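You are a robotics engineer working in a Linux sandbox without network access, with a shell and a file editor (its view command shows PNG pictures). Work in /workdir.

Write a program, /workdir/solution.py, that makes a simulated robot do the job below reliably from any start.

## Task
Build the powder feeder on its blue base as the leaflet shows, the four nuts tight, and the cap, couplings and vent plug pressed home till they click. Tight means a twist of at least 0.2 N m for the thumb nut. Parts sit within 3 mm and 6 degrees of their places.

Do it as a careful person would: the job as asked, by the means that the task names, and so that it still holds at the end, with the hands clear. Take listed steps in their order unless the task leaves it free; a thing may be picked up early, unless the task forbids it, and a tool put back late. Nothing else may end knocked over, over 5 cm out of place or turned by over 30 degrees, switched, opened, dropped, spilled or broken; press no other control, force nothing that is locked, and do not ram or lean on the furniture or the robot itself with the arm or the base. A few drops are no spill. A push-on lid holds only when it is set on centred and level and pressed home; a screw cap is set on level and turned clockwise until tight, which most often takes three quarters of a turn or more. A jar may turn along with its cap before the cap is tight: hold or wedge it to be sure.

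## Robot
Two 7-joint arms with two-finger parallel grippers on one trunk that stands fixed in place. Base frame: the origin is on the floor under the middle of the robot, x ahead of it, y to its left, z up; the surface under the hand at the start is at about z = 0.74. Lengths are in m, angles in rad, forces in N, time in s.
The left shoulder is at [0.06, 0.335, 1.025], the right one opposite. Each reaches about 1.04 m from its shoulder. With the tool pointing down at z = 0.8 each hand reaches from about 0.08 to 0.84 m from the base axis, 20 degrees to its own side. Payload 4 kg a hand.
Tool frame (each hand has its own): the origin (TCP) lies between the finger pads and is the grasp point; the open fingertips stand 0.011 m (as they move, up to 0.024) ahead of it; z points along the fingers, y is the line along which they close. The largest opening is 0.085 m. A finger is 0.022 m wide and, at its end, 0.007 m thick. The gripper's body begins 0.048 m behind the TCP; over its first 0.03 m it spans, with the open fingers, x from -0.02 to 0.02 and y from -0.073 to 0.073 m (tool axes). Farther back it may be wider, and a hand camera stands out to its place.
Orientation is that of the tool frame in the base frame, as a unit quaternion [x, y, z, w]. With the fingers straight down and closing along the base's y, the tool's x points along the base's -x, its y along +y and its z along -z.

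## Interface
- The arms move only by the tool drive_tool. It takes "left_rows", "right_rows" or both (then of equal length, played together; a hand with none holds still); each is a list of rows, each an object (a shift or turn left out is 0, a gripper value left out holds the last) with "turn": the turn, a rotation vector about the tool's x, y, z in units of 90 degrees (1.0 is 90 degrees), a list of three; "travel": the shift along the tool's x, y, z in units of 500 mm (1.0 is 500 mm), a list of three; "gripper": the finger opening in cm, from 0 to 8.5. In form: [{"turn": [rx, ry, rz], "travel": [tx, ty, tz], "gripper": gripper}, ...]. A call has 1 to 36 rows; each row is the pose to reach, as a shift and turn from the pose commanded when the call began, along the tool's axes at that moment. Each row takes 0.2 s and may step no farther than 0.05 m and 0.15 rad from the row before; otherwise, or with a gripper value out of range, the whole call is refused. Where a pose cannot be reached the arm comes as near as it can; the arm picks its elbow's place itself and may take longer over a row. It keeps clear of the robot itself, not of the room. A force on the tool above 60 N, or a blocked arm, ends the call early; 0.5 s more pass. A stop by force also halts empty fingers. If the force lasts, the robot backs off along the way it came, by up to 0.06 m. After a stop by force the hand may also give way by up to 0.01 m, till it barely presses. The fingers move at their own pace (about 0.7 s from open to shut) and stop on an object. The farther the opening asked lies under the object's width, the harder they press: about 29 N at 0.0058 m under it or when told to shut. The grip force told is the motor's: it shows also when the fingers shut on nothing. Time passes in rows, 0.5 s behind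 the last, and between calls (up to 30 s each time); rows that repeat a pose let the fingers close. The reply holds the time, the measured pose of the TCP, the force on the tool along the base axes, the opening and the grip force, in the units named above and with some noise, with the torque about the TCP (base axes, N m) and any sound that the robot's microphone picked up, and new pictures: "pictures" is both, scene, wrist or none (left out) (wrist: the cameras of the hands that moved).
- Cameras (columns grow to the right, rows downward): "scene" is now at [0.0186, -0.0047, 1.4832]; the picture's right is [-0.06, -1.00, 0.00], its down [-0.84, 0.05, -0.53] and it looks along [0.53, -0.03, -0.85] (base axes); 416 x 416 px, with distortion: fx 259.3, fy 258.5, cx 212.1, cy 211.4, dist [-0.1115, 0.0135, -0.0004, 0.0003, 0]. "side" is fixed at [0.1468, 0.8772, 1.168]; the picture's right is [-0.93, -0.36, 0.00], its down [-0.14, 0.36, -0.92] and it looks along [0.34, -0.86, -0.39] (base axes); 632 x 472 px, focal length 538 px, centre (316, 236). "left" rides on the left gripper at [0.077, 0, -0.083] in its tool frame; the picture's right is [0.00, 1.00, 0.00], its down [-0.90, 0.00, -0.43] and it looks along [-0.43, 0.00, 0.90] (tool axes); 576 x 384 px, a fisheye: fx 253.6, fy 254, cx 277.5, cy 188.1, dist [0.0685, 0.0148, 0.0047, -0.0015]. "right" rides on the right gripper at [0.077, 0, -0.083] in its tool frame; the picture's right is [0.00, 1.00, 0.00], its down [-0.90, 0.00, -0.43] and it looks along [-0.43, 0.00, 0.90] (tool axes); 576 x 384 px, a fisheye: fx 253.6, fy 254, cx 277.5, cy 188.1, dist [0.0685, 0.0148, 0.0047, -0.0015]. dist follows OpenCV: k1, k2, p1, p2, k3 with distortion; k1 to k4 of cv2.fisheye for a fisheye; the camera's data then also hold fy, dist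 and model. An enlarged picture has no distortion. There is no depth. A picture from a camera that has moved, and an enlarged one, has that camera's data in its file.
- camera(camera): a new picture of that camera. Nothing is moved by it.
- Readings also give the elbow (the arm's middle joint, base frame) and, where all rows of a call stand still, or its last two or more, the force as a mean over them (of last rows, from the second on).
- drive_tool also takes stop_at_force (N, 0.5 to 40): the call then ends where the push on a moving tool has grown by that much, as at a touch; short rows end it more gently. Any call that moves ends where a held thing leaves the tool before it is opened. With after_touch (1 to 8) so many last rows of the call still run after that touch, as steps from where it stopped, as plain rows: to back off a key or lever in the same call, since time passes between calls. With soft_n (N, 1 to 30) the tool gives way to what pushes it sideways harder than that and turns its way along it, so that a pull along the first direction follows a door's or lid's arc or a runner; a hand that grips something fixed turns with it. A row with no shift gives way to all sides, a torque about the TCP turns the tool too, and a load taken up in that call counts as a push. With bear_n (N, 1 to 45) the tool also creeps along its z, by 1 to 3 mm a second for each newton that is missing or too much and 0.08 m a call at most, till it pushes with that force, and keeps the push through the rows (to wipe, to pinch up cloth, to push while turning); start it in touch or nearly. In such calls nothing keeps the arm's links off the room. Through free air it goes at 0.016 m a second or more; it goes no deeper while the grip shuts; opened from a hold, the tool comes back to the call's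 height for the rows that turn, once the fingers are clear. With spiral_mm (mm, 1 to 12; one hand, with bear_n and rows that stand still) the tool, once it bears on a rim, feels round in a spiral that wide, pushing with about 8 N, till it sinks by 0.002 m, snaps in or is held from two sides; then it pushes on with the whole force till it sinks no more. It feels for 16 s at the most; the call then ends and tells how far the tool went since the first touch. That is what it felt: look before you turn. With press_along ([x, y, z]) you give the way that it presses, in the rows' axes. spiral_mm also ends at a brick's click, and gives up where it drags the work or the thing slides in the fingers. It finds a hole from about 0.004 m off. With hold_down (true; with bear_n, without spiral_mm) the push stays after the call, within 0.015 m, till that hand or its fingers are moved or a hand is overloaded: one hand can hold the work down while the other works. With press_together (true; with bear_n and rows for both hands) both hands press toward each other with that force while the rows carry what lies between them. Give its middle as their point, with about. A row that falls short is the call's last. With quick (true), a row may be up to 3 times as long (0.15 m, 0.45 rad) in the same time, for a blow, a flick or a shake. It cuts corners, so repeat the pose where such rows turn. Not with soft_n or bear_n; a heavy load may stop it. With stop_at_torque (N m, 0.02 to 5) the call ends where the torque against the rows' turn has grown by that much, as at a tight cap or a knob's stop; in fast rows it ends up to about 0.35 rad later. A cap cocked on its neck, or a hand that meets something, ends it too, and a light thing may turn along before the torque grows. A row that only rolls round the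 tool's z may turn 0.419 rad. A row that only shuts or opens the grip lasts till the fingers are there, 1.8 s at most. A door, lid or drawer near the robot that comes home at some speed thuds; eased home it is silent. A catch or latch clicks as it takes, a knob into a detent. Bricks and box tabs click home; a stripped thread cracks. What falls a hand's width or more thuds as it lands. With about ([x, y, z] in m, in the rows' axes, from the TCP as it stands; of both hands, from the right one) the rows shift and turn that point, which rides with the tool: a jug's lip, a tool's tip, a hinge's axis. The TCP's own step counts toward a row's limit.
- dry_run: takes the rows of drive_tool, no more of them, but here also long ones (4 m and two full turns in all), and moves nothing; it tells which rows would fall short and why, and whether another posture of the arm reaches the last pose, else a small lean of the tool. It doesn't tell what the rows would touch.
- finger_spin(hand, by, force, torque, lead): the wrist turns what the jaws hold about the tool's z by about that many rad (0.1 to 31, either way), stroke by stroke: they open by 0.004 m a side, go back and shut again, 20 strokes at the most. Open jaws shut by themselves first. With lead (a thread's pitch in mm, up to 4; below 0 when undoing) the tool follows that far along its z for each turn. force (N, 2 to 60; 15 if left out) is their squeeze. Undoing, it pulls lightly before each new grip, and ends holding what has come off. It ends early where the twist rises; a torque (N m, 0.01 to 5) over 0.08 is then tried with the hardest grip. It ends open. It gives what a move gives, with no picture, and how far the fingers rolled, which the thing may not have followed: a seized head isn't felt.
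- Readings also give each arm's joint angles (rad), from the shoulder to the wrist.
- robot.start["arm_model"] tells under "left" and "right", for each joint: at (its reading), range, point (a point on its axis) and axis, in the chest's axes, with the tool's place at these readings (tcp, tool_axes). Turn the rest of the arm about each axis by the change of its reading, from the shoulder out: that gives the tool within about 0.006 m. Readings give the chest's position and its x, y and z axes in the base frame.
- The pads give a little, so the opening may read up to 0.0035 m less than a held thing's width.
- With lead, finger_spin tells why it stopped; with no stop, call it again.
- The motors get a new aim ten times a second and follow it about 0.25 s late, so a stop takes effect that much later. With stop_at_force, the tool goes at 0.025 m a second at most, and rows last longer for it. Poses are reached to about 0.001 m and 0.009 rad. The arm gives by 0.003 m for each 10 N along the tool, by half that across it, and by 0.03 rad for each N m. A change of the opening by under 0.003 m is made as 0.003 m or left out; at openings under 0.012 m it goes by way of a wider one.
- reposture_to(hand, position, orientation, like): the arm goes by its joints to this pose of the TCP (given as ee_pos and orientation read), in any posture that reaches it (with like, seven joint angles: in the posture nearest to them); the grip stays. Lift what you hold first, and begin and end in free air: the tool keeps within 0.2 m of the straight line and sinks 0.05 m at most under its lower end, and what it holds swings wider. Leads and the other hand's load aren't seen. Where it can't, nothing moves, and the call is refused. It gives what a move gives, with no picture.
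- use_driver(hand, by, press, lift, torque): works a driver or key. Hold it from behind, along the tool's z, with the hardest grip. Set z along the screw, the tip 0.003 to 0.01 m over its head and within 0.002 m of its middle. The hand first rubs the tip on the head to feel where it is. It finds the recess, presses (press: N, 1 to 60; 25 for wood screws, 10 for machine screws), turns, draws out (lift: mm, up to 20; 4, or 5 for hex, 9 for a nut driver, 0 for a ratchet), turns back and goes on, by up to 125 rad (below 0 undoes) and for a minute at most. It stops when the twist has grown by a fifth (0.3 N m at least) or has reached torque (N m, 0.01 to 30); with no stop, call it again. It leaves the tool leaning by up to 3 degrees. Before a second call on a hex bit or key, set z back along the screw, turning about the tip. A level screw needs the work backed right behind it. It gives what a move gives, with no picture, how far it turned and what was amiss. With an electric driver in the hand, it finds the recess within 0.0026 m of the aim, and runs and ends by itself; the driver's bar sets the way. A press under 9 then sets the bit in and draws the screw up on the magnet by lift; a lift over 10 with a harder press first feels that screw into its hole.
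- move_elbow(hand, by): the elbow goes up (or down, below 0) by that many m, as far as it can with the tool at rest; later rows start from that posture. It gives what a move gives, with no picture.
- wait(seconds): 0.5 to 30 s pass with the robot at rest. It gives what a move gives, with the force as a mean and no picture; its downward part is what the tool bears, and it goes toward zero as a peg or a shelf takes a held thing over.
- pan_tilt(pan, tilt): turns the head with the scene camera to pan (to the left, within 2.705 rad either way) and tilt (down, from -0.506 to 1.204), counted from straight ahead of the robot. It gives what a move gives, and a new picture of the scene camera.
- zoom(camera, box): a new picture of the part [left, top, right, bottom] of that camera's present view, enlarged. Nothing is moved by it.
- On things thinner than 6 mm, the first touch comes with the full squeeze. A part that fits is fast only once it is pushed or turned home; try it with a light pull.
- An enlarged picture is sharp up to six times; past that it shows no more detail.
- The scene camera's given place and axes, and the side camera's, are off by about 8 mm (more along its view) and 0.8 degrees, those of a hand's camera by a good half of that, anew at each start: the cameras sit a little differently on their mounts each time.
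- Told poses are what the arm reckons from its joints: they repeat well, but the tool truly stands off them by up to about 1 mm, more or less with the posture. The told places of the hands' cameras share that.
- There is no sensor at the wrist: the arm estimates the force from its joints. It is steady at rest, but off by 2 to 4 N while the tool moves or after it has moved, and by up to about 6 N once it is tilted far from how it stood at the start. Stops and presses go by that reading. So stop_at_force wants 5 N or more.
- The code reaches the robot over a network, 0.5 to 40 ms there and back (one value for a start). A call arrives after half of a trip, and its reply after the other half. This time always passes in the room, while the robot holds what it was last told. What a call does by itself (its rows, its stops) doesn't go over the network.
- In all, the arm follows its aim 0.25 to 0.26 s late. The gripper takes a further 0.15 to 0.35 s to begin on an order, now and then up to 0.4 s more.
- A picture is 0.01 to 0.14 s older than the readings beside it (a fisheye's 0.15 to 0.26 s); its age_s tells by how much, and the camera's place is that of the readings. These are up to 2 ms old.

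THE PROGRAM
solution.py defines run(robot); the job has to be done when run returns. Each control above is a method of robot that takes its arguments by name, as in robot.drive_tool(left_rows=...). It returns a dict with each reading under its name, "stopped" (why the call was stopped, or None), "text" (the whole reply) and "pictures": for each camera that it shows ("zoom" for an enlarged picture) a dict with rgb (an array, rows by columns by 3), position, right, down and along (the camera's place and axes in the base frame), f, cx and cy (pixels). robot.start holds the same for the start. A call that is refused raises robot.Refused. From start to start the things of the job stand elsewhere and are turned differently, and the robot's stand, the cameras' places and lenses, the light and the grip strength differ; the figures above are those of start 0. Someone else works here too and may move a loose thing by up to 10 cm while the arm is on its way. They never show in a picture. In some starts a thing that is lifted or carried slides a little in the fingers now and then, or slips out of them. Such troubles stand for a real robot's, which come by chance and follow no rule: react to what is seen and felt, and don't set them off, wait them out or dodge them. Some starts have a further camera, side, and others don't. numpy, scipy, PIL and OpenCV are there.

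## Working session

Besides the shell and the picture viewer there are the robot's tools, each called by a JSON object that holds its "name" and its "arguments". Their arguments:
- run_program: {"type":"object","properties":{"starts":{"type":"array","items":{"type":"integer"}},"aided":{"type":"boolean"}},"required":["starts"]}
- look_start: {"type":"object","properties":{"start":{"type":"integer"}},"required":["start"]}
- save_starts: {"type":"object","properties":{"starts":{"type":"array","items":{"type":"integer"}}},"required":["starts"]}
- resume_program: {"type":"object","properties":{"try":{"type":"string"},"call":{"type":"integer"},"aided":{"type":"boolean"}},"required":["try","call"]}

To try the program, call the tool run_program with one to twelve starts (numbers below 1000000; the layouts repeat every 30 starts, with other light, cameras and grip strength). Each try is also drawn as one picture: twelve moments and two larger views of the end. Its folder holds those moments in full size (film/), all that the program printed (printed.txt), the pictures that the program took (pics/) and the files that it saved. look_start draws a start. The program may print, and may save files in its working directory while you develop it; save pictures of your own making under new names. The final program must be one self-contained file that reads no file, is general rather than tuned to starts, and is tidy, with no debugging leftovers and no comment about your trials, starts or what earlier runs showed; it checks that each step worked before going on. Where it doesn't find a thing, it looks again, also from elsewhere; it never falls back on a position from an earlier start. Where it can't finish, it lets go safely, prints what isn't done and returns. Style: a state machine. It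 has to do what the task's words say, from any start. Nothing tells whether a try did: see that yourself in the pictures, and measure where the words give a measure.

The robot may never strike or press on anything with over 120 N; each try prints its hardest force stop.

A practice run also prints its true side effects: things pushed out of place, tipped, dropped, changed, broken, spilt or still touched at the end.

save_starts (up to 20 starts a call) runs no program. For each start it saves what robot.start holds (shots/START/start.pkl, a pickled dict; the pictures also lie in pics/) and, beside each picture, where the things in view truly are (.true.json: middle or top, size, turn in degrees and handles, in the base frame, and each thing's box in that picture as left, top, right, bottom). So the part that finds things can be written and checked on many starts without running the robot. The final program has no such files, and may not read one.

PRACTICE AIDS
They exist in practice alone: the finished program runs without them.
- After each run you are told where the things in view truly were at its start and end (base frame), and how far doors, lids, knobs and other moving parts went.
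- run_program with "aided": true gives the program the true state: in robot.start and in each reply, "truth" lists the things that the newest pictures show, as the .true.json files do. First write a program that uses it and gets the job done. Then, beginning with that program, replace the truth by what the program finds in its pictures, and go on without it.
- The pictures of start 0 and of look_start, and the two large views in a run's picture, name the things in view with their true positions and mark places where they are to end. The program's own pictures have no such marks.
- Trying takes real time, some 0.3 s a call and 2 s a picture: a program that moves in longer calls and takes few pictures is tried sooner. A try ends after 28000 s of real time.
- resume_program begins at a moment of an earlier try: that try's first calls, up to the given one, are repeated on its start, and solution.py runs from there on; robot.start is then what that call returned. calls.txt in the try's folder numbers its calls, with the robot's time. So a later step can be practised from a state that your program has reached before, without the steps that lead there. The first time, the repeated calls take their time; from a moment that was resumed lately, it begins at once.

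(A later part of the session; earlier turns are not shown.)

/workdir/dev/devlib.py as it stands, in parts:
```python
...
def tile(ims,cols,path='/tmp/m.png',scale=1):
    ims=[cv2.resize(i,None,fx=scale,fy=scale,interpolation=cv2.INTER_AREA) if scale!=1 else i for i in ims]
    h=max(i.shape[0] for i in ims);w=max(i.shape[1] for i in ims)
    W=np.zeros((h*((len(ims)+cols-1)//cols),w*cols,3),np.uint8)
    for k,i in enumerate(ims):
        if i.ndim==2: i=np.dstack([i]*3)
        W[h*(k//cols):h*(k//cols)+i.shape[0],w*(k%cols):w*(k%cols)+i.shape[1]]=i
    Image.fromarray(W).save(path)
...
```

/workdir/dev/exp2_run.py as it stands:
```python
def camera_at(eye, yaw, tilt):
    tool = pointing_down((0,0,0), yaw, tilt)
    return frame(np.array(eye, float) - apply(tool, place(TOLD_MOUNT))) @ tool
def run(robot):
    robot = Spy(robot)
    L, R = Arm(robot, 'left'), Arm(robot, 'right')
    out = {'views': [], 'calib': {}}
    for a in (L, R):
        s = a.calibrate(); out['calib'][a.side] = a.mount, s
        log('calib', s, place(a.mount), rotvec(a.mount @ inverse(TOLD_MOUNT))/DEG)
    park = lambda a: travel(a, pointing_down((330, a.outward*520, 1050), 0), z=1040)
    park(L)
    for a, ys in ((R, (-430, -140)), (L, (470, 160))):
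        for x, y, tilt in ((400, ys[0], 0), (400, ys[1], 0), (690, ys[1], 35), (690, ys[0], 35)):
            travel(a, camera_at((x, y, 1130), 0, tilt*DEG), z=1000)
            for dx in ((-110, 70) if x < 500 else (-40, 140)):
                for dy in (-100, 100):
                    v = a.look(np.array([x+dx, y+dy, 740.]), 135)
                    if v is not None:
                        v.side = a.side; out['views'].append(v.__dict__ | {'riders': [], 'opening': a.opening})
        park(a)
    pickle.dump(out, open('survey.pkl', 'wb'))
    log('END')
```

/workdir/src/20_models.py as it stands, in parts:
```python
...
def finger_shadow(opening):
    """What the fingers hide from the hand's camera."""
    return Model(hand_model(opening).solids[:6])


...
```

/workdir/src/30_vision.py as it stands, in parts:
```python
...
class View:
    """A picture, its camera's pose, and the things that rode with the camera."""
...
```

{"name": "run_program", "arguments": {"starts": [1,2,3,4,5,6,7,8,9,12,21,25]}}

```text
start 1: the program ran to its end; ended at 62 s after 77 calls; force stops 0; side effects: none; picture: runs/015_start1/film.png
truly, at the start (base frame, m): feeder drive base middle [0.595, 0.018, 0.793], turned -90.0 degrees; glide ring middle [0.603, 0.367, 0.745], turned -93.0 degrees; metering disc middle [0.448, 0.375, 0.749], turned 72.0 degrees; chamber ring middle [0.664, 0.237, 0.766], turned 83.0 degrees; chamber cover middle [0.467, 0.225, 0.756], turned -92.0 degrees; white spreader shoe middle [0.498, -0.354, 0.767], turned -150.0 degrees; black suction shoe middle [0.413, -0.235, 0.767], turned -164.0 degrees; hopper funnel middle [0.726, -0.002, 0.768], turned 11.0 degrees; stirrer cone middle [0.475, -0.019, 0.776], turned 80.0 degrees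; sight tube middle [0.679, 0.394, 0.768], turned 46.0 degrees; powder sieve middle [0.852, -0.252, 0.75], turned 51.0 degrees; hopper lid middle [0.495, -0.273, 0.75], turned 168.0 degrees; red hub cap middle [0.485, -0.184, 0.747], turned -43.0 degrees; thumb nut middle [0.504, -0.116, 0.747], turned 130.0 degrees; thumb nut middle [0.46, 0.057, 0.747], turned 74.0 degrees; thumb nut middle [0.391, -0.132, 0.747], turned -120.0 degrees
truly, at the end (base frame, m): feeder drive base middle [0.595, 0.018, 0.793], turned -90.0 degrees; glide ring middle [0.603, 0.367, 0.745], turned -93.0 degrees; metering disc middle [0.448, 0.375, 0.749], turned 72.0 degrees; chamber ring middle [0.664, 0.237, 0.766], turned 83.0 degrees; chamber cover middle [0.467, 0.225, 0.756], turned -92.0 degrees; white spreader shoe middle [0.498, -0.354, 0.767], turned -150.0 degrees; black suction shoe middle [0.413, -0.235, 0.767], turned -164.0 degrees; hopper funnel middle [0.726, -0.002, 0.768], turned 11.0 degrees; stirrer cone middle [0.475, -0.019, 0.776], turned 80.0 degrees; sight tube middle [0.679, 0.394, 0.768], turned 46.0 degrees; powder sieve middle [0.852, -0.252, 0.75], turned 51.0 degrees; hopper lid middle [0.495, -0.273, 0.75], turned 168.0 degrees; red hub cap middle [0.485, -0.184, 0.747], turned -43.0 degrees; thumb nut middle [0.504, -0.116, 0.747], turned 130.0 degrees; thumb nut middle [0.46, 0.057, 0.747], turned 74.0 degrees; thumb nut middle [0.391, -0.132, 0.747], turned -120.0 degrees

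start 2: the program ran to its end; ended at 62 s after 75 calls; force stops 0; side effects: none; picture: runs/015_start2/film.png
truly, at the start (base frame, m): feeder drive base middle [0.535, 0.082, 0.793], turned -90.0 degrees; glide ring middle [0.493, 0.4, 0.745], turned 1.0 degrees; metering disc middle [0.642, 0.544, 0.749], turned -139.0 degrees; chamber ring middle [0.611, 0.283, 0.766], turned -118.0 degrees; chamber cover middle [0.433, 0.268, 0.756], turned 96.0 degrees; white spreader shoe middle [0.729, -0.248, 0.767], turned -45.0 degrees; black suction shoe middle [0.497, -0.079, 0.767], turned -39.0 degrees; hopper funnel middle [0.831, -0.049, 0.768], turned 54.0 degrees; stirrer cone middle [0.484, -0.192, 0.776], turned -87.0 degrees; sight tube middle [0.42, 0.558, 0.768], turned 126.0 degrees; powder sieve middle [0.37, -0.203, 0.75], turned 8.0 degrees; hopper lid middle [0.401, -0.096, 0.75], turned 34.0 degrees; red hub cap middle [0.669, 0.111, 0.747], turned 146.0 degrees; thumb nut middle [0.42, 0.129, 0.747], turned -104.0 degrees; thumb nut middle [0.378, 0.079, 0.747], turned 171.0 degrees; thumb nut middle [0.499, -0.361, 0.747], turned 116.0 degrees
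truly, at the end (base frame, m): feeder drive base middle [0.535, 0.082, 0.793], turned -90.0 degrees; glide ring middle [0.493, 0.4, 0.745], turned 1.0 degrees; metering disc middle [0.642, 0.544, 0.749], turned -139.0 degrees; chamber ring middle [0.611, 0.283, 0.766], turned -118.0 degrees; chamber cover middle [0.433, 0.268, 0.756], turned 96.0 degrees; white spreader shoe middle [0.729, -0.248, 0.767], turned -45.0 degrees; black suction shoe middle [0.497, -0.079, 0.767], turned -39.0 degrees; hopper funnel middle [0.831, -0.049, 0.768], turned 54.0 degrees; stirrer cone middle [0.484, -0.192, 0.776], turned -87.0 degrees; sight tube middle [0.42, 0.558, 0.768], turned 126.0 degrees; powder sieve middle [0.37, -0.203, 0.75], turned 8.0 degrees; hopper lid middle [0.401, -0.096, 0.75], turned 34.0 degrees; red hub cap middle [0.669, 0.111, 0.747], turned 146.0 degrees; thumb nut middle [0.42, 0.129, 0.747], turned -104.0 degrees; thumb nut middle [0.378, 0.079, 0.747], turned 171.0 degrees; thumb nut middle [0.499, -0.361, 0.747], turned 116.0 degrees

start 3: the program ran to its end; ended at 64 s after 79 calls; force stops 0; side effects: none; picture: runs/015_start3/film.png
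truly, at the start (base frame, m): feeder drive base middle [0.575, -0.072, 0.793], turned -90.0 degrees; glide ring middle [0.687, 0.388, 0.745], turned 40.0 degrees; metering disc middle [0.454, 0.299, 0.749], turned 32.0 degrees; chamber ring middle [0.66, 0.191, 0.766], turned -100.0 degrees; chamber cover middle [0.493, 0.129, 0.756], turned -84.0 degrees; white spreader shoe middle [0.797, -0.095, 0.767], turned 115.0 degrees; black suction shoe middle [0.582, -0.31, 0.767], turned -40.0 degrees; hopper funnel middle [0.42, -0.042, 0.768], turned 174.0 degrees; stirrer cone middle [0.505, -0.285, 0.776], turned 66.0 degrees; sight tube middle [0.71, -0.005, 0.768], turned -2.0 degrees; powder sieve middle [0.436, -0.384, 0.75], turned -119.0 degrees; hopper lid middle [0.552, -0.375, 0.75], turned -91.0 degrees; red hub cap middle [0.381, -0.144, 0.747], turned 138.0 degrees; thumb nut middle [0.525, -0.219, 0.747], turned 87.0 degrees; thumb nut middle [0.747, -0.114, 0.747], turned 172.0 degrees; thumb nut middle [0.514, -0.472, 0.747], turned 5.0 degrees
truly, at the end (base frame, m): feeder drive base middle [0.575, -0.072, 0.793], turned -90.0 degrees; glide ring middle [0.687, 0.388, 0.745], turned 40.0 degrees; metering disc middle [0.454, 0.299, 0.749], turned 32.0 degrees; chamber ring middle [0.66, 0.191, 0.766], turned -100.0 degrees; chamber cover middle [0.493, 0.129, 0.756], turned -84.0 degrees; white spreader shoe middle [0.797, -0.095, 0.767], turned 115.0 degrees; black suction shoe middle [0.582, -0.31, 0.767], turned -40.0 degrees; hopper funnel middle [0.42, -0.042, 0.768], turned 174.0 degrees; stirrer cone middle [0.505, -0.285, 0.776], turned 66.0 degrees; sight tube middle [0.71, -0.005, 0.768], turned -2.0 degrees; powder sieve middle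 [0.436, -0.384, 0.75], turned -119.0 degrees; hopper lid middle [0.552, -0.375, 0.75], turned -91.0 degrees; red hub cap middle [0.381, -0.144, 0.747], turned 138.0 degrees; thumb nut middle [0.525, -0.219, 0.747], turned 87.0 degrees; thumb nut middle [0.747, -0.114, 0.747], turned 172.0 degrees; thumb nut middle [0.514, -0.472, 0.747], turned 5.0 degrees

start 4: the program ran to its end; ended at 63 s after 78 calls; force stops 0; side effects: none; picture: runs/015_start4/film.png
truly, at the start (base frame, m): feeder drive base middle [0.559, 0.129, 0.793], turned 101.0 degrees; glide ring middle [0.588, 0.518, 0.745], turned 113.0 degrees; metering disc middle [0.464, 0.558, 0.749], turned -26.0 degrees; chamber ring middle [0.678, 0.348, 0.766], turned -58.0 degrees; chamber cover middle [0.47, 0.341, 0.756], turned 121.0 degrees; white spreader shoe middle [0.538, -0.081, 0.767], turned -71.0 degrees; black suction shoe middle [0.578, -0.046, 0.753], turned 10.0 degrees; hopper funnel middle [0.735, -0.015, 0.768], turned 107.0 degrees; stirrer cone middle [0.413, 0.046, 0.776], turned -152.0 degrees; sight tube middle [0.722, 0.505, 0.768], turned 67.0 degrees; powder sieve middle [0.74, 0.082, 0.75], turned 148.0 degrees; hopper lid middle [0.486, -0.176, 0.75], turned -26.0 degrees; red hub cap middle [0.733, 0.234, 0.747], turned 71.0 degrees; thumb nut middle [0.557, -0.279, 0.747], turned 130.0 degrees; thumb nut middle [0.495, -0.292, 0.747], turned -66.0 degrees; thumb nut middle [0.436, 0.1, 0.747], turned 142.0 degrees
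truly, at the end (base frame, m): feeder drive base middle [0.559, 0.129, 0.793], turned 101.0 degrees; glide ring middle [0.588, 0.518, 0.745], turned 113.0 degrees; metering disc middle [0.464, 0.558, 0.749], turned -26.0 degrees; chamber ring middle [0.678, 0.348, 0.766], turned -58.0 degrees; chamber cover middle [0.47, 0.341, 0.756], turned 121.0 degrees; white spreader shoe middle [0.538, -0.081, 0.767], turned -71.0 degrees; black suction shoe middle [0.578, -0.046, 0.753], turned 10.0 degrees; hopper funnel middle [0.735, -0.015, 0.768], turned 107.0 degrees; stirrer cone middle [0.413, 0.046, 0.776], turned -152.0 degrees; sight tube middle [0.722, 0.505, 0.768], turned 67.0 degrees; powder sieve middle [0.74, 0.082, 0.75], turned 148.0 degrees; hopper lid middle [0.486, -0.176, 0.75], turned -26.0 degrees; red hub cap middle [0.733, 0.234, 0.747], turned 71.0 degrees; thumb nut middle [0.557, -0.279, 0.747], turned 130.0 degrees; thumb nut middle [0.495, -0.292, 0.747], turned -66.0 degrees; thumb nut middle [0.436, 0.1, 0.747], turned 142.0 degrees

start 5: the program ran to its end; ended at 62 s after 77 calls; force stops 0; side effects: none; picture: runs/015_start5/film.png
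truly, at the start (base frame, m): feeder drive base middle [0.61, 0.095, 0.793], turned -92.0 degrees; glide ring middle [0.656, 0.447, 0.745], turned 111.0 degrees; metering disc middle [0.491, 0.541, 0.749], turned 81.0 degrees; chamber ring middle [0.706, 0.303, 0.766], turned 94.0 degrees; chamber cover middle [0.546, 0.289, 0.756], turned 177.0 degrees; white spreader shoe middle [0.738, 0.055, 0.767], turned 11.0 degrees; black suction shoe middle [0.485, -0.161, 0.767], turned -176.0 degrees; hopper funnel middle [0.785, -0.133, 0.768], turned 178.0 degrees; stirrer cone middle [0.772, 0.157, 0.776], turned -47.0 degrees; sight tube middle [0.687, 0.623, 0.768], turned 163.0 degrees; powder sieve middle [0.864, -0.277, 0.75], turned -32.0 degrees; hopper lid middle [0.625, -0.284, 0.75], turned -126.0 degrees; red hub cap middle [0.455, -0.081, 0.747], turned 58.0 degrees; thumb nut middle [0.489, 0.032, 0.747], turned 87.0 degrees; thumb nut middle [0.57, -0.083, 0.747], turned 159.0 degrees; thumb nut middle [0.491, 0.184, 0.747], turned -21.0 degrees
truly, at the end (base frame, m): feeder drive base middle [0.61, 0.095, 0.793], turned -92.0 degrees; glide ring middle [0.656, 0.447, 0.745], turned 111.0 degrees; metering disc middle [0.491, 0.541, 0.749], turned 81.0 degrees; chamber ring middle [0.706, 0.303, 0.766], turned 94.0 degrees; chamber cover middle [0.546, 0.289, 0.756], turned 177.0 degrees; white spreader shoe middle [0.738, 0.055, 0.767], turned 11.0 degrees; black suction shoe middle [0.485, -0.161, 0.767], turned -176.0 degrees; hopper funnel middle [0.785, -0.133, 0.768], turned 178.0 degrees; stirrer cone middle [0.772, 0.157, 0.776], turned -47.0 degrees; sight tube middle [0.687, 0.623, 0.768], turned 163.0 degrees; powder sieve middle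 [0.864, -0.277, 0.75], turned -32.0 degrees; hopper lid middle [0.625, -0.284, 0.75], turned -126.0 degrees; red hub cap middle [0.455, -0.081, 0.747], turned 58.0 degrees; thumb nut middle [0.489, 0.032, 0.747], turned 87.0 degrees; thumb nut middle [0.57, -0.083, 0.747], turned 159.0 degrees; thumb nut middle [0.491, 0.184, 0.747], turned -21.0 degrees

start 6: the program ran to its end; ended at 61 s after 76 calls; force stops 0; side effects: none; picture: runs/015_start6/film.png
truly, at the start (base frame, m): feeder drive base middle [0.554, -0.07, 0.793], turned -91.0 degrees; glide ring middle [0.572, 0.307, 0.745], turned -168.0 degrees; metering disc middle [0.444, 0.353, 0.749], turned -73.0 degrees; chamber ring middle [0.672, 0.15, 0.766], turned -99.0 degrees; chamber cover middle [0.452, 0.126, 0.756], turned 102.0 degrees; white spreader shoe middle [0.756, -0.229, 0.767], turned 172.0 degrees; black suction shoe middle [0.41, -0.471, 0.767], turned -20.0 degrees; hopper funnel middle [0.568, -0.211, 0.768], turned 4.0 degrees; stirrer cone middle [0.495, -0.199, 0.776], turned -49.0 degrees; sight tube middle [0.674, 0.325, 0.768], turned -117.0 degrees; powder sieve middle [0.498, -0.347, 0.75], turned -130.0 degrees; hopper lid middle [0.643, -0.538, 0.75], turned -42.0 degrees; red hub cap middle [0.529, -0.281, 0.747], turned -108.0 degrees; thumb nut middle [0.417, -0.161, 0.747], turned -49.0 degrees; thumb nut middle [0.556, -0.486, 0.747], turned 9.0 degrees; thumb nut middle [0.699, -0.095, 0.747], turned 62.0 degrees
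truly, at the end (base frame, m): feeder drive base middle [0.554, -0.07, 0.793], turned -91.0 degrees; glide ring middle [0.572, 0.307, 0.745], turned -168.0 degrees; metering disc middle [0.444, 0.353, 0.749], turned -73.0 degrees; chamber ring middle [0.672, 0.15, 0.766], turned -99.0 degrees; chamber cover middle [0.452, 0.126, 0.756], turned 102.0 degrees; white spreader shoe middle [0.756, -0.229, 0.767], turned 172.0 degrees; black suction shoe middle [0.41, -0.471, 0.767], turned -20.0 degrees; hopper funnel middle [0.568, -0.211, 0.768], turned 4.0 degrees; stirrer cone middle [0.495, -0.199, 0.776], turned -49.0 degrees; sight tube middle [0.674, 0.325, 0.768], turned -117.0 degrees; powder sieve middle [0.498, -0.347, 0.75], turned -130.0 degrees; hopper lid middle [0.643, -0.538, 0.75], turned -42.0 degrees; red hub cap middle [0.529, -0.281, 0.747], turned -108.0 degrees; thumb nut middle [0.417, -0.161, 0.747], turned -49.0 degrees; thumb nut middle [0.556, -0.486, 0.747], turned 9.0 degrees; thumb nut middle [0.699, -0.095, 0.747], turned 62.0 degrees

start 7: the program ran to its end; ended at 60 s after 75 calls; force stops 0; side effects: none; picture: runs/015_start7/film.png
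truly, at the start (base frame, m): feeder drive base middle [0.455, -0.042, 0.793], turned -1.0 degrees; glide ring middle [0.359, 0.439, 0.745], turned 150.0 degrees; metering disc middle [0.365, 0.345, 0.749], turned -90.0 degrees; chamber ring middle [0.558, 0.213, 0.766], turned -31.0 degrees; chamber cover middle [0.344, 0.213, 0.756], turned -89.0 degrees; white spreader shoe middle [0.445, -0.162, 0.767], turned -109.0 degrees; black suction shoe middle [0.449, -0.267, 0.767], turned -141.0 degrees; hopper funnel middle [0.68, -0.138, 0.768], turned -132.0 degrees; stirrer cone middle [0.586, -0.118, 0.776], turned -109.0 degrees; sight tube middle [0.536, 0.377, 0.768], turned 93.0 degrees; powder sieve middle [0.675, -0.395, 0.75], turned -32.0 degrees; hopper lid middle [0.377, -0.215, 0.75], turned -105.0 degrees; red hub cap middle [0.308, -0.3, 0.747], turned -118.0 degrees; thumb nut middle [0.376, 0.11, 0.747], turned -90.0 degrees; thumb nut middle [0.462, -0.436, 0.747], turned -23.0 degrees; thumb nut middle [0.29, -0.194, 0.747], turned 75.0 degrees
truly, at the end (base frame, m): feeder drive base middle [0.455, -0.042, 0.793], turned -1.0 degrees; glide ring middle [0.359, 0.439, 0.745], turned 150.0 degrees; metering disc middle [0.365, 0.345, 0.749], turned -90.0 degrees; chamber ring middle [0.558, 0.213, 0.766], turned -31.0 degrees; chamber cover middle [0.344, 0.213, 0.756], turned -89.0 degrees; white spreader shoe middle [0.445, -0.162, 0.767], turned -109.0 degrees; black suction shoe middle [0.449, -0.267, 0.767], turned -141.0 degrees; hopper funnel middle [0.68, -0.138, 0.768], turned -132.0 degrees; stirrer cone middle [0.586, -0.118, 0.776], turned -109.0 degrees; sight tube middle [0.536, 0.377, 0.768], turned 93.0 degrees; powder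 sieve middle [0.675, -0.395, 0.75], turned -32.0 degrees; hopper lid middle [0.377, -0.215, 0.75], turned -105.0 degrees; red hub cap middle [0.308, -0.3, 0.747], turned -118.0 degrees; thumb nut middle [0.376, 0.11, 0.747], turned -90.0 degrees; thumb nut middle [0.462, -0.436, 0.747], turned -23.0 degrees; thumb nut middle [0.29, -0.194, 0.747], turned 75.0 degrees

start 8: the program ran to its end; ended at 61 s after 77 calls; force stops 0; side effects: none; picture: runs/015_start8/film.png
truly, at the start (base frame, m): feeder drive base middle [0.585, -0.068, 0.793], turned -90.0 degrees; glide ring middle [0.386, 0.293, 0.745], turned -48.0 degrees; metering disc middle [0.52, 0.348, 0.749], turned 114.0 degrees; chamber ring middle [0.674, 0.138, 0.766], turned -63.0 degrees; chamber cover middle [0.476, 0.138, 0.756], turned 22.0 degrees; white spreader shoe middle [0.534, -0.26, 0.767], turned -77.0 degrees; black suction shoe middle [0.397, -0.507, 0.767], turned 21.0 degrees; hopper funnel middle [0.727, -0.069, 0.768], turned -38.0 degrees; stirrer cone middle [0.403, -0.339, 0.776], turned -3.0 degrees; sight tube middle [0.637, 0.331, 0.768], turned -11.0 degrees; powder sieve middle [0.683, -0.513, 0.75], turned 29.0 degrees; hopper lid middle [0.811, -0.339, 0.75], turned 4.0 degrees; red hub cap middle [0.424, -0.244, 0.747], turned 127.0 degrees; thumb nut middle [0.452, 0.013, 0.747], turned -132.0 degrees; thumb nut middle [0.424, -0.179, 0.747], turned 152.0 degrees; thumb nut middle [0.42, -0.123, 0.747], turned 56.0 degrees
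truly, at the end (base frame, m): feeder drive base middle [0.585, -0.068, 0.793], turned -90.0 degrees; glide ring middle [0.386, 0.293, 0.745], turned -48.0 degrees; metering disc middle [0.52, 0.348, 0.749], turned 114.0 degrees; chamber ring middle [0.674, 0.138, 0.766], turned -63.0 degrees; chamber cover middle [0.476, 0.138, 0.756], turned 22.0 degrees; white spreader shoe middle [0.534, -0.26, 0.767], turned -77.0 degrees; black suction shoe middle [0.397, -0.507, 0.767], turned 21.0 degrees; hopper funnel middle [0.727, -0.069, 0.768], turned -38.0 degrees; stirrer cone middle [0.403, -0.339, 0.776], turned -3.0 degrees; sight tube middle [0.637, 0.331, 0.768], turned -11.0 degrees; powder sieve middle [0.683, -0.513, 0.75], turned 29.0 degrees; hopper lid middle [0.811, -0.339, 0.75], turned 4.0 degrees; red hub cap middle [0.424, -0.244, 0.747], turned 127.0 degrees; thumb nut middle [0.452, 0.013, 0.747], turned -132.0 degrees; thumb nut middle [0.424, -0.179, 0.747], turned 152.0 degrees; thumb nut middle [0.42, -0.123, 0.747], turned 56.0 degrees

start 9: the program ran to its end; ended at 67 s after 79 calls; force stops 0; side effects: none; picture: runs/015_start9/film.png
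truly, at the start (base frame, m): feeder drive base middle [0.384, 0.112, 0.793], turned 94.0 degrees; glide ring middle [0.538, 0.43, 0.745], turned 81.0 degrees; metering disc middle [0.314, 0.535, 0.749], turned -137.0 degrees; chamber ring middle [0.496, 0.311, 0.766], turned 170.0 degrees; chamber cover middle [0.299, 0.303, 0.756], turned -81.0 degrees; white spreader shoe middle [0.726, -0.149, 0.767], turned 65.0 degrees; black suction shoe middle [0.485, -0.334, 0.767], turned -120.0 degrees; hopper funnel middle [0.545, 0.138, 0.768], turned -18.0 degrees; stirrer cone middle [0.419, -0.053, 0.776], turned 93.0 degrees; sight tube middle [0.435, 0.487, 0.768], turned -11.0 degrees; powder sieve middle [0.353, -0.25, 0.75], turned -114.0 degrees; hopper lid middle [0.644, -0.326, 0.75], turned 66.0 degrees; red hub cap middle [0.304, -0.038, 0.747], turned -83.0 degrees; thumb nut middle [0.306, -0.144, 0.747], turned -50.0 degrees; thumb nut middle [0.322, -0.349, 0.747], turned -9.0 degrees; thumb nut middle [0.251, 0.025, 0.747], turned -51.0 degrees
truly, at the end (base frame, m): feeder drive base middle [0.384, 0.112, 0.793], turned 94.0 degrees; glide ring middle [0.538, 0.43, 0.745], turned 81.0 degrees; metering disc middle [0.314, 0.535, 0.749], turned -137.0 degrees; chamber ring middle [0.496, 0.311, 0.766], turned 170.0 degrees; chamber cover middle [0.299, 0.303, 0.756], turned -81.0 degrees; white spreader shoe middle [0.726, -0.149, 0.767], turned 65.0 degrees; black suction shoe middle [0.485, -0.334, 0.767], turned -120.0 degrees; hopper funnel middle [0.545, 0.138, 0.768], turned -18.0 degrees; stirrer cone middle [0.419, -0.053, 0.776], turned 93.0 degrees; sight tube middle [0.435, 0.487, 0.768], turned -11.0 degrees; powder sieve middle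 [0.353, -0.25, 0.75], turned -114.0 degrees; hopper lid middle [0.644, -0.326, 0.75], turned 66.0 degrees; red hub cap middle [0.304, -0.038, 0.747], turned -83.0 degrees; thumb nut middle [0.306, -0.144, 0.747], turned -50.0 degrees; thumb nut middle [0.322, -0.349, 0.747], turned -9.0 degrees; thumb nut middle [0.251, 0.025, 0.747], turned -51.0 degrees

start 12: the program ran to its end; ended at 62 s after 78 calls; force stops 0; side effects: none; picture: runs/015_start12/film.png
truly, at the start (base frame, m): feeder drive base middle [0.403, 0.16, 0.793], turned 24.0 degrees; glide ring middle [0.426, 0.56, 0.745], turned -106.0 degrees; metering disc middle [0.319, 0.631, 0.749], turned 105.0 degrees; chamber ring middle [0.532, 0.369, 0.766], turned -176.0 degrees; chamber cover middle [0.315, 0.355, 0.756], turned 4.0 degrees; white spreader shoe middle [0.678, 0.086, 0.767], turned -107.0 degrees; black suction shoe middle [0.358, -0.277, 0.767], turned -175.0 degrees; hopper funnel middle [0.527, -0.034, 0.773], turned -90.0 degrees; stirrer cone middle [0.284, -0.142, 0.776], turned 54.0 degrees; sight tube middle [0.233, 0.481, 0.768], turned -170.0 degrees; powder sieve middle [0.323, -0.058, 0.75], turned -13.0 degrees; hopper lid middle [0.697, -0.045, 0.75], turned -133.0 degrees; red hub cap middle [0.286, -0.258, 0.747], turned -87.0 degrees; thumb nut middle [0.551, 0.185, 0.747], turned 90.0 degrees; thumb nut middle [0.244, 0.226, 0.747], turned 81.0 degrees; thumb nut middle [0.39, -0.043, 0.747], turned 32.0 degrees
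truly, at the end (base frame, m): feeder drive base middle [0.403, 0.16, 0.793], turned 24.0 degrees; glide ring middle [0.426, 0.56, 0.745], turned -106.0 degrees; metering disc middle [0.319, 0.631, 0.749], turned 105.0 degrees; chamber ring middle [0.532, 0.369, 0.766], turned -176.0 degrees; chamber cover middle [0.315, 0.355, 0.756], turned 4.0 degrees; white spreader shoe middle [0.678, 0.086, 0.767], turned -107.0 degrees; black suction shoe middle [0.358, -0.277, 0.767], turned -175.0 degrees; hopper funnel middle [0.527, -0.034, 0.773], turned -90.0 degrees; stirrer cone middle [0.284, -0.142, 0.776], turned 54.0 degrees; sight tube middle [0.233, 0.481, 0.768], turned -170.0 degrees; powder sieve middle [0.323, -0.058, 0.75], turned -13.0 degrees; hopper lid middle [0.697, -0.045, 0.75], turned -133.0 degrees; red hub cap middle [0.286, -0.258, 0.747], turned -87.0 degrees; thumb nut middle [0.551, 0.185, 0.747], turned 90.0 degrees; thumb nut middle [0.244, 0.226, 0.747], turned 81.0 degrees; thumb nut middle [0.39, -0.043, 0.747], turned 32.0 degrees

start 21: the program ran to its end; ended at 61 s after 77 calls; force stops 0; side effects: none; picture: runs/015_start21/film.png
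truly, at the start (base frame, m): feeder drive base middle [0.635, -0.01, 0.793], turned -92.0 degrees; glide ring middle [0.726, 0.446, 0.745], turned -63.0 degrees; metering disc middle [0.493, 0.346, 0.749], turned -173.0 degrees; chamber ring middle [0.75, 0.18, 0.766], turned 3.0 degrees; chamber cover middle [0.508, 0.184, 0.756], turned -76.0 degrees; white spreader shoe middle [0.601, -0.168, 0.767], turned 10.0 degrees; black suction shoe middle [0.765, -0.025, 0.767], turned -168.0 degrees; hopper funnel middle [0.7, -0.422, 0.761], turned -157.0 degrees; stirrer cone middle [0.589, -0.317, 0.776], turned 26.0 degrees; sight tube middle [0.696, 0.303, 0.768], turned -145.0 degrees; powder sieve middle [0.921, -0.363, 0.75], turned -56.0 degrees; hopper lid middle [0.619, -0.485, 0.75], turned 179.0 degrees; red hub cap middle [0.505, -0.124, 0.747], turned -127.0 degrees; thumb nut middle [0.51, -0.19, 0.747], turned 104.0 degrees; thumb nut middle [0.528, -0.339, 0.747], turned -58.0 degrees; thumb nut middle [0.449, -0.261, 0.747], turned 75.0 degrees
truly, at the end (base frame, m): feeder drive base middle [0.635, -0.01, 0.793], turned -92.0 degrees; glide ring middle [0.726, 0.446, 0.745], turned -63.0 degrees; metering disc middle [0.493, 0.346, 0.749], turned -173.0 degrees; chamber ring middle [0.75, 0.18, 0.766], turned 3.0 degrees; chamber cover middle [0.508, 0.184, 0.756], turned -76.0 degrees; white spreader shoe middle [0.601, -0.168, 0.767], turned 10.0 degrees; black suction shoe middle [0.765, -0.025, 0.767], turned -168.0 degrees; hopper funnel middle [0.7, -0.422, 0.761], turned -157.0 degrees; stirrer cone middle [0.589, -0.317, 0.776], turned 26.0 degrees; sight tube middle [0.696, 0.303, 0.768], turned -145.0 degrees; powder sieve middle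 [0.921, -0.363, 0.75], turned -56.0 degrees; hopper lid middle [0.619, -0.485, 0.75], turned 179.0 degrees; red hub cap middle [0.505, -0.124, 0.747], turned -127.0 degrees; thumb nut middle [0.51, -0.19, 0.747], turned 104.0 degrees; thumb nut middle [0.528, -0.339, 0.747], turned -58.0 degrees; thumb nut middle [0.449, -0.261, 0.747], turned 75.0 degrees

start 25: the program ran to its end; ended at 63 s after 77 calls; force stops 0; side effects: none; picture: runs/015_start25/film.png
truly, at the start (base frame, m): feeder drive base middle [0.535, 0.132, 0.793], turned -90.0 degrees; glide ring middle [0.527, 0.524, 0.745], turned -95.0 degrees; metering disc middle [0.379, 0.546, 0.749], turned -175.0 degrees; chamber ring middle [0.633, 0.344, 0.766], turned 91.0 degrees; chamber cover middle [0.459, 0.34, 0.756], turned -110.0 degrees; white spreader shoe middle [0.367, -0.088, 0.767], turned -23.0 degrees; black suction shoe middle [0.739, -0.064, 0.767], turned -95.0 degrees; hopper funnel middle [0.668, 0.036, 0.768], turned 26.0 degrees; stirrer cone middle [0.383, -0.152, 0.776], turned -27.0 degrees; sight tube middle [0.667, 0.218, 0.768], turned -55.0 degrees; powder sieve middle [0.41, 0.198, 0.75], turned 89.0 degrees; hopper lid middle [0.463, -0.091, 0.75], turned 101.0 degrees; red hub cap middle [0.352, -0.255, 0.747], turned 140.0 degrees; thumb nut middle [0.337, 0.308, 0.747], turned -23.0 degrees; thumb nut middle [0.399, -0.322, 0.747], turned -72.0 degrees; thumb nut middle [0.498, -0.168, 0.747], turned 104.0 degrees
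truly, at the end (base frame, m): feeder drive base middle [0.535, 0.132, 0.793], turned -90.0 degrees; glide ring middle [0.527, 0.524, 0.745], turned -95.0 degrees; metering disc middle [0.379, 0.546, 0.749], turned -175.0 degrees; chamber ring middle [0.633, 0.344, 0.766], turned 91.0 degrees; chamber cover middle [0.459, 0.34, 0.756], turned -110.0 degrees; white spreader shoe middle [0.367, -0.088, 0.767], turned -23.0 degrees; black suction shoe middle [0.739, -0.064, 0.767], turned -95.0 degrees; hopper funnel middle [0.668, 0.036, 0.768], turned 26.0 degrees; stirrer cone middle [0.383, -0.152, 0.776], turned -27.0 degrees; sight tube middle [0.667, 0.218, 0.768], turned -55.0 degrees; powder sieve middle [0.41, 0.198, 0.75], turned 89.0 degrees; hopper lid middle [0.463, -0.091, 0.75], turned 101.0 degrees; red hub cap middle [0.352, -0.255, 0.747], turned 140.0 degrees; thumb nut middle [0.337, 0.308, 0.747], turned -23.0 degrees; thumb nut middle [0.399, -0.322, 0.747], turned -72.0 degrees; thumb nut middle [0.498, -0.168, 0.747], turned 104.0 degrees
```

```bash
cd /workdir; ls -ld --time-style=full-iso runs/01[5-9]* runs/02* | cut -c30-; grep -h "calib\|END" runs/01[5-9]*/log.txt runs/02*/log.txt | cut -c1-100; grep -h "out of\|stopped" runs/01[5-9]*/log.txt runs/02*/log.txt | cut -c1-250 | head
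```

```text
 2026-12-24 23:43:06.643610619 +0000 runs/015_start1
 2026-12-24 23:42:27.275608958 +0000 runs/015_start12
 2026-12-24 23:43:05.523610571 +0000 runs/015_start2
 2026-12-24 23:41:43.923607130 +0000 runs/015_start21
 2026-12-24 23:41:46.035607219 +0000 runs/015_start25
 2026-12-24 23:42:34.511609263 +0000 runs/015_start3
 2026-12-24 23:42:34.611609268 +0000 runs/015_start4
 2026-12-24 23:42:32.327609171 +0000 runs/015_start5
 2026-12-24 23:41:43.007607091 +0000 runs/015_start6
 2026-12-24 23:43:02.403610440 +0000 runs/015_start7
 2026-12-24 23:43:02.335610437 +0000 runs/015_start8
 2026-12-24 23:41:39.343606936 +0000 runs/015_start9
9 7s calib 0.6499697930986064 [ 77.78  -1.82 -81.96] [0.08 0.49 0.09]
18 15s calib 0.5719083751237567 [ 77.67  -4.82 -87.72] [-0.13  0.37 -0.16]
77 62s END
9 7s calib 0.8172491271099508 [ 80.59   0.8  -84.74] [-0.1   0.19  0.32]
18 15s calib 0.9751969273842714 [ 80.95   3.05 -90.98] [ 0.09  0.44 -0.11]
78 62s END
9 7s calib 0.9346334880618489 [ 81.51  -1.06 -85.97] [-0.19  0.4   0.05]
18 15s calib 0.9417496160362488 [ 80.53   2.72 -86.6 ] [0.38 0.75 0.2 ]
75 62s END
9 7s calib 0.8777880091899023 [ 74.11   0.01 -78.74] [0.37 0.08 0.01]
18 15s calib 0.6589226041018172 [ 74.11  -1.77 -81.44] [0.17 0.18 0.12]
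77 62s END
9 7s calib 0.786491272003787 [ 77.82   5.27 -83.94] [0.11 0.07 0.27]
18 15s calib 0.9408169028061111 [ 73.62  -2.1  -78.52] [ 0.06 -0.02 -0.32]
77 63s END
9 7s calib 0.8433561734663934 [ 79.76  -1.69 -88.23] [-0.25  0.38  0.14]
18 15s calib 0.4668797029307114 [ 77.13   0.27 -80.23] [-0.26  0.49  0.47]
79 64s END
9 7s calib 0.8376406422735767 [ 73.09   0.61 -77.94] [0.45 0.03 0.2 ]
18 15s calib 0.8286950164902751 [ 77.22  -0.64 -91.68] [-0.15  0.21  0.39]
78 63s END
9 7s calib 0.9148268953507946 [ 80.83   1.88 -84.77] [ 0.14  0.49 -0.51]
18 14s calib 0.7596827086426268 [ 73.07   1.78 -84.23] [-0.22  0.2   0.13]
77 62s END
9 7s calib 0.9554457885451788 [ 75.48  -1.06 -83.58] [-0.04 -0.09 -0.18]
18 15s calib 0.949484426949896 [ 71.63   1.63 -79.97] [ 0.14 -0.16 -0.05]
76 61s END
9 7s calib 0.9591523075427597 [ 77.75   5.75 -83.23] [ 0.43 -0.01 -0.07]
18 15s calib 0.8248621139094945 [ 77.86   0.44 -85.63] [ 0.39  0.36 -0.01]
75 60s END
9 7s calib 0.9217742572097688 [ 72.76  -6.01 -78.02] [-0.04  0.37  0.68]
18 14s calib 0.823720775592565 [ 78.76   3.46 -86.85] [0.02 0.12 0.32]
77 61s END
9 7s calib 0.8221818542280349 [ 77.36  -0.61 -79.33] [0.3  0.17 0.21]
18 14s calib 0.7850958256390798 [ 81.87   3.17 -85.27] [ 0.35  0.05 -0.21]
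79 67s ENDls: cannot access 'runs/02*': No such file or directory
grep: runs/02*/log.txt: No such file or directory
grep: runs/02*/log.txt: No such file or directory
```

```bash
cd /workdir
cat >> dev/devlib.py <<'E'
def load_survey(s,run=15):
    d=pickle.load(open(f'/workdir/runs/{run:03d}_start{s}/survey.pkl','rb')); V=[]
    for x in d['views']:
        v=View.__new__(View); v.__dict__.update(x); v.cache={}; v.riders=[(finger_shadow(x['opening']),v.tool)]; V.append(v)
    return V
def truth(s):
    return json.load(open(glob.glob(f'/workdir/shots/{s%30}/pics/*scene.true.json')[0]))['things']
E
cat > /tmp/t3.py <<'E'
exec(open('/workdir/dev/devlib.py').read())
V=load_survey(4); tile([v.rgb for v in V],8,scale=.42)
ims=[]
for s in (1,3,21):
    fs=sorted(glob.glob(f'/workdir/runs/015_start{s}/pics/*zoom.png'))[:6]
    ims+=[np.array(Image.open(f).convert('RGB')) for f in fs]
tile(ims,6,'/tmp/m2.png',.5)
E
python /tmp/t3.py
```

```text
(no output)
```

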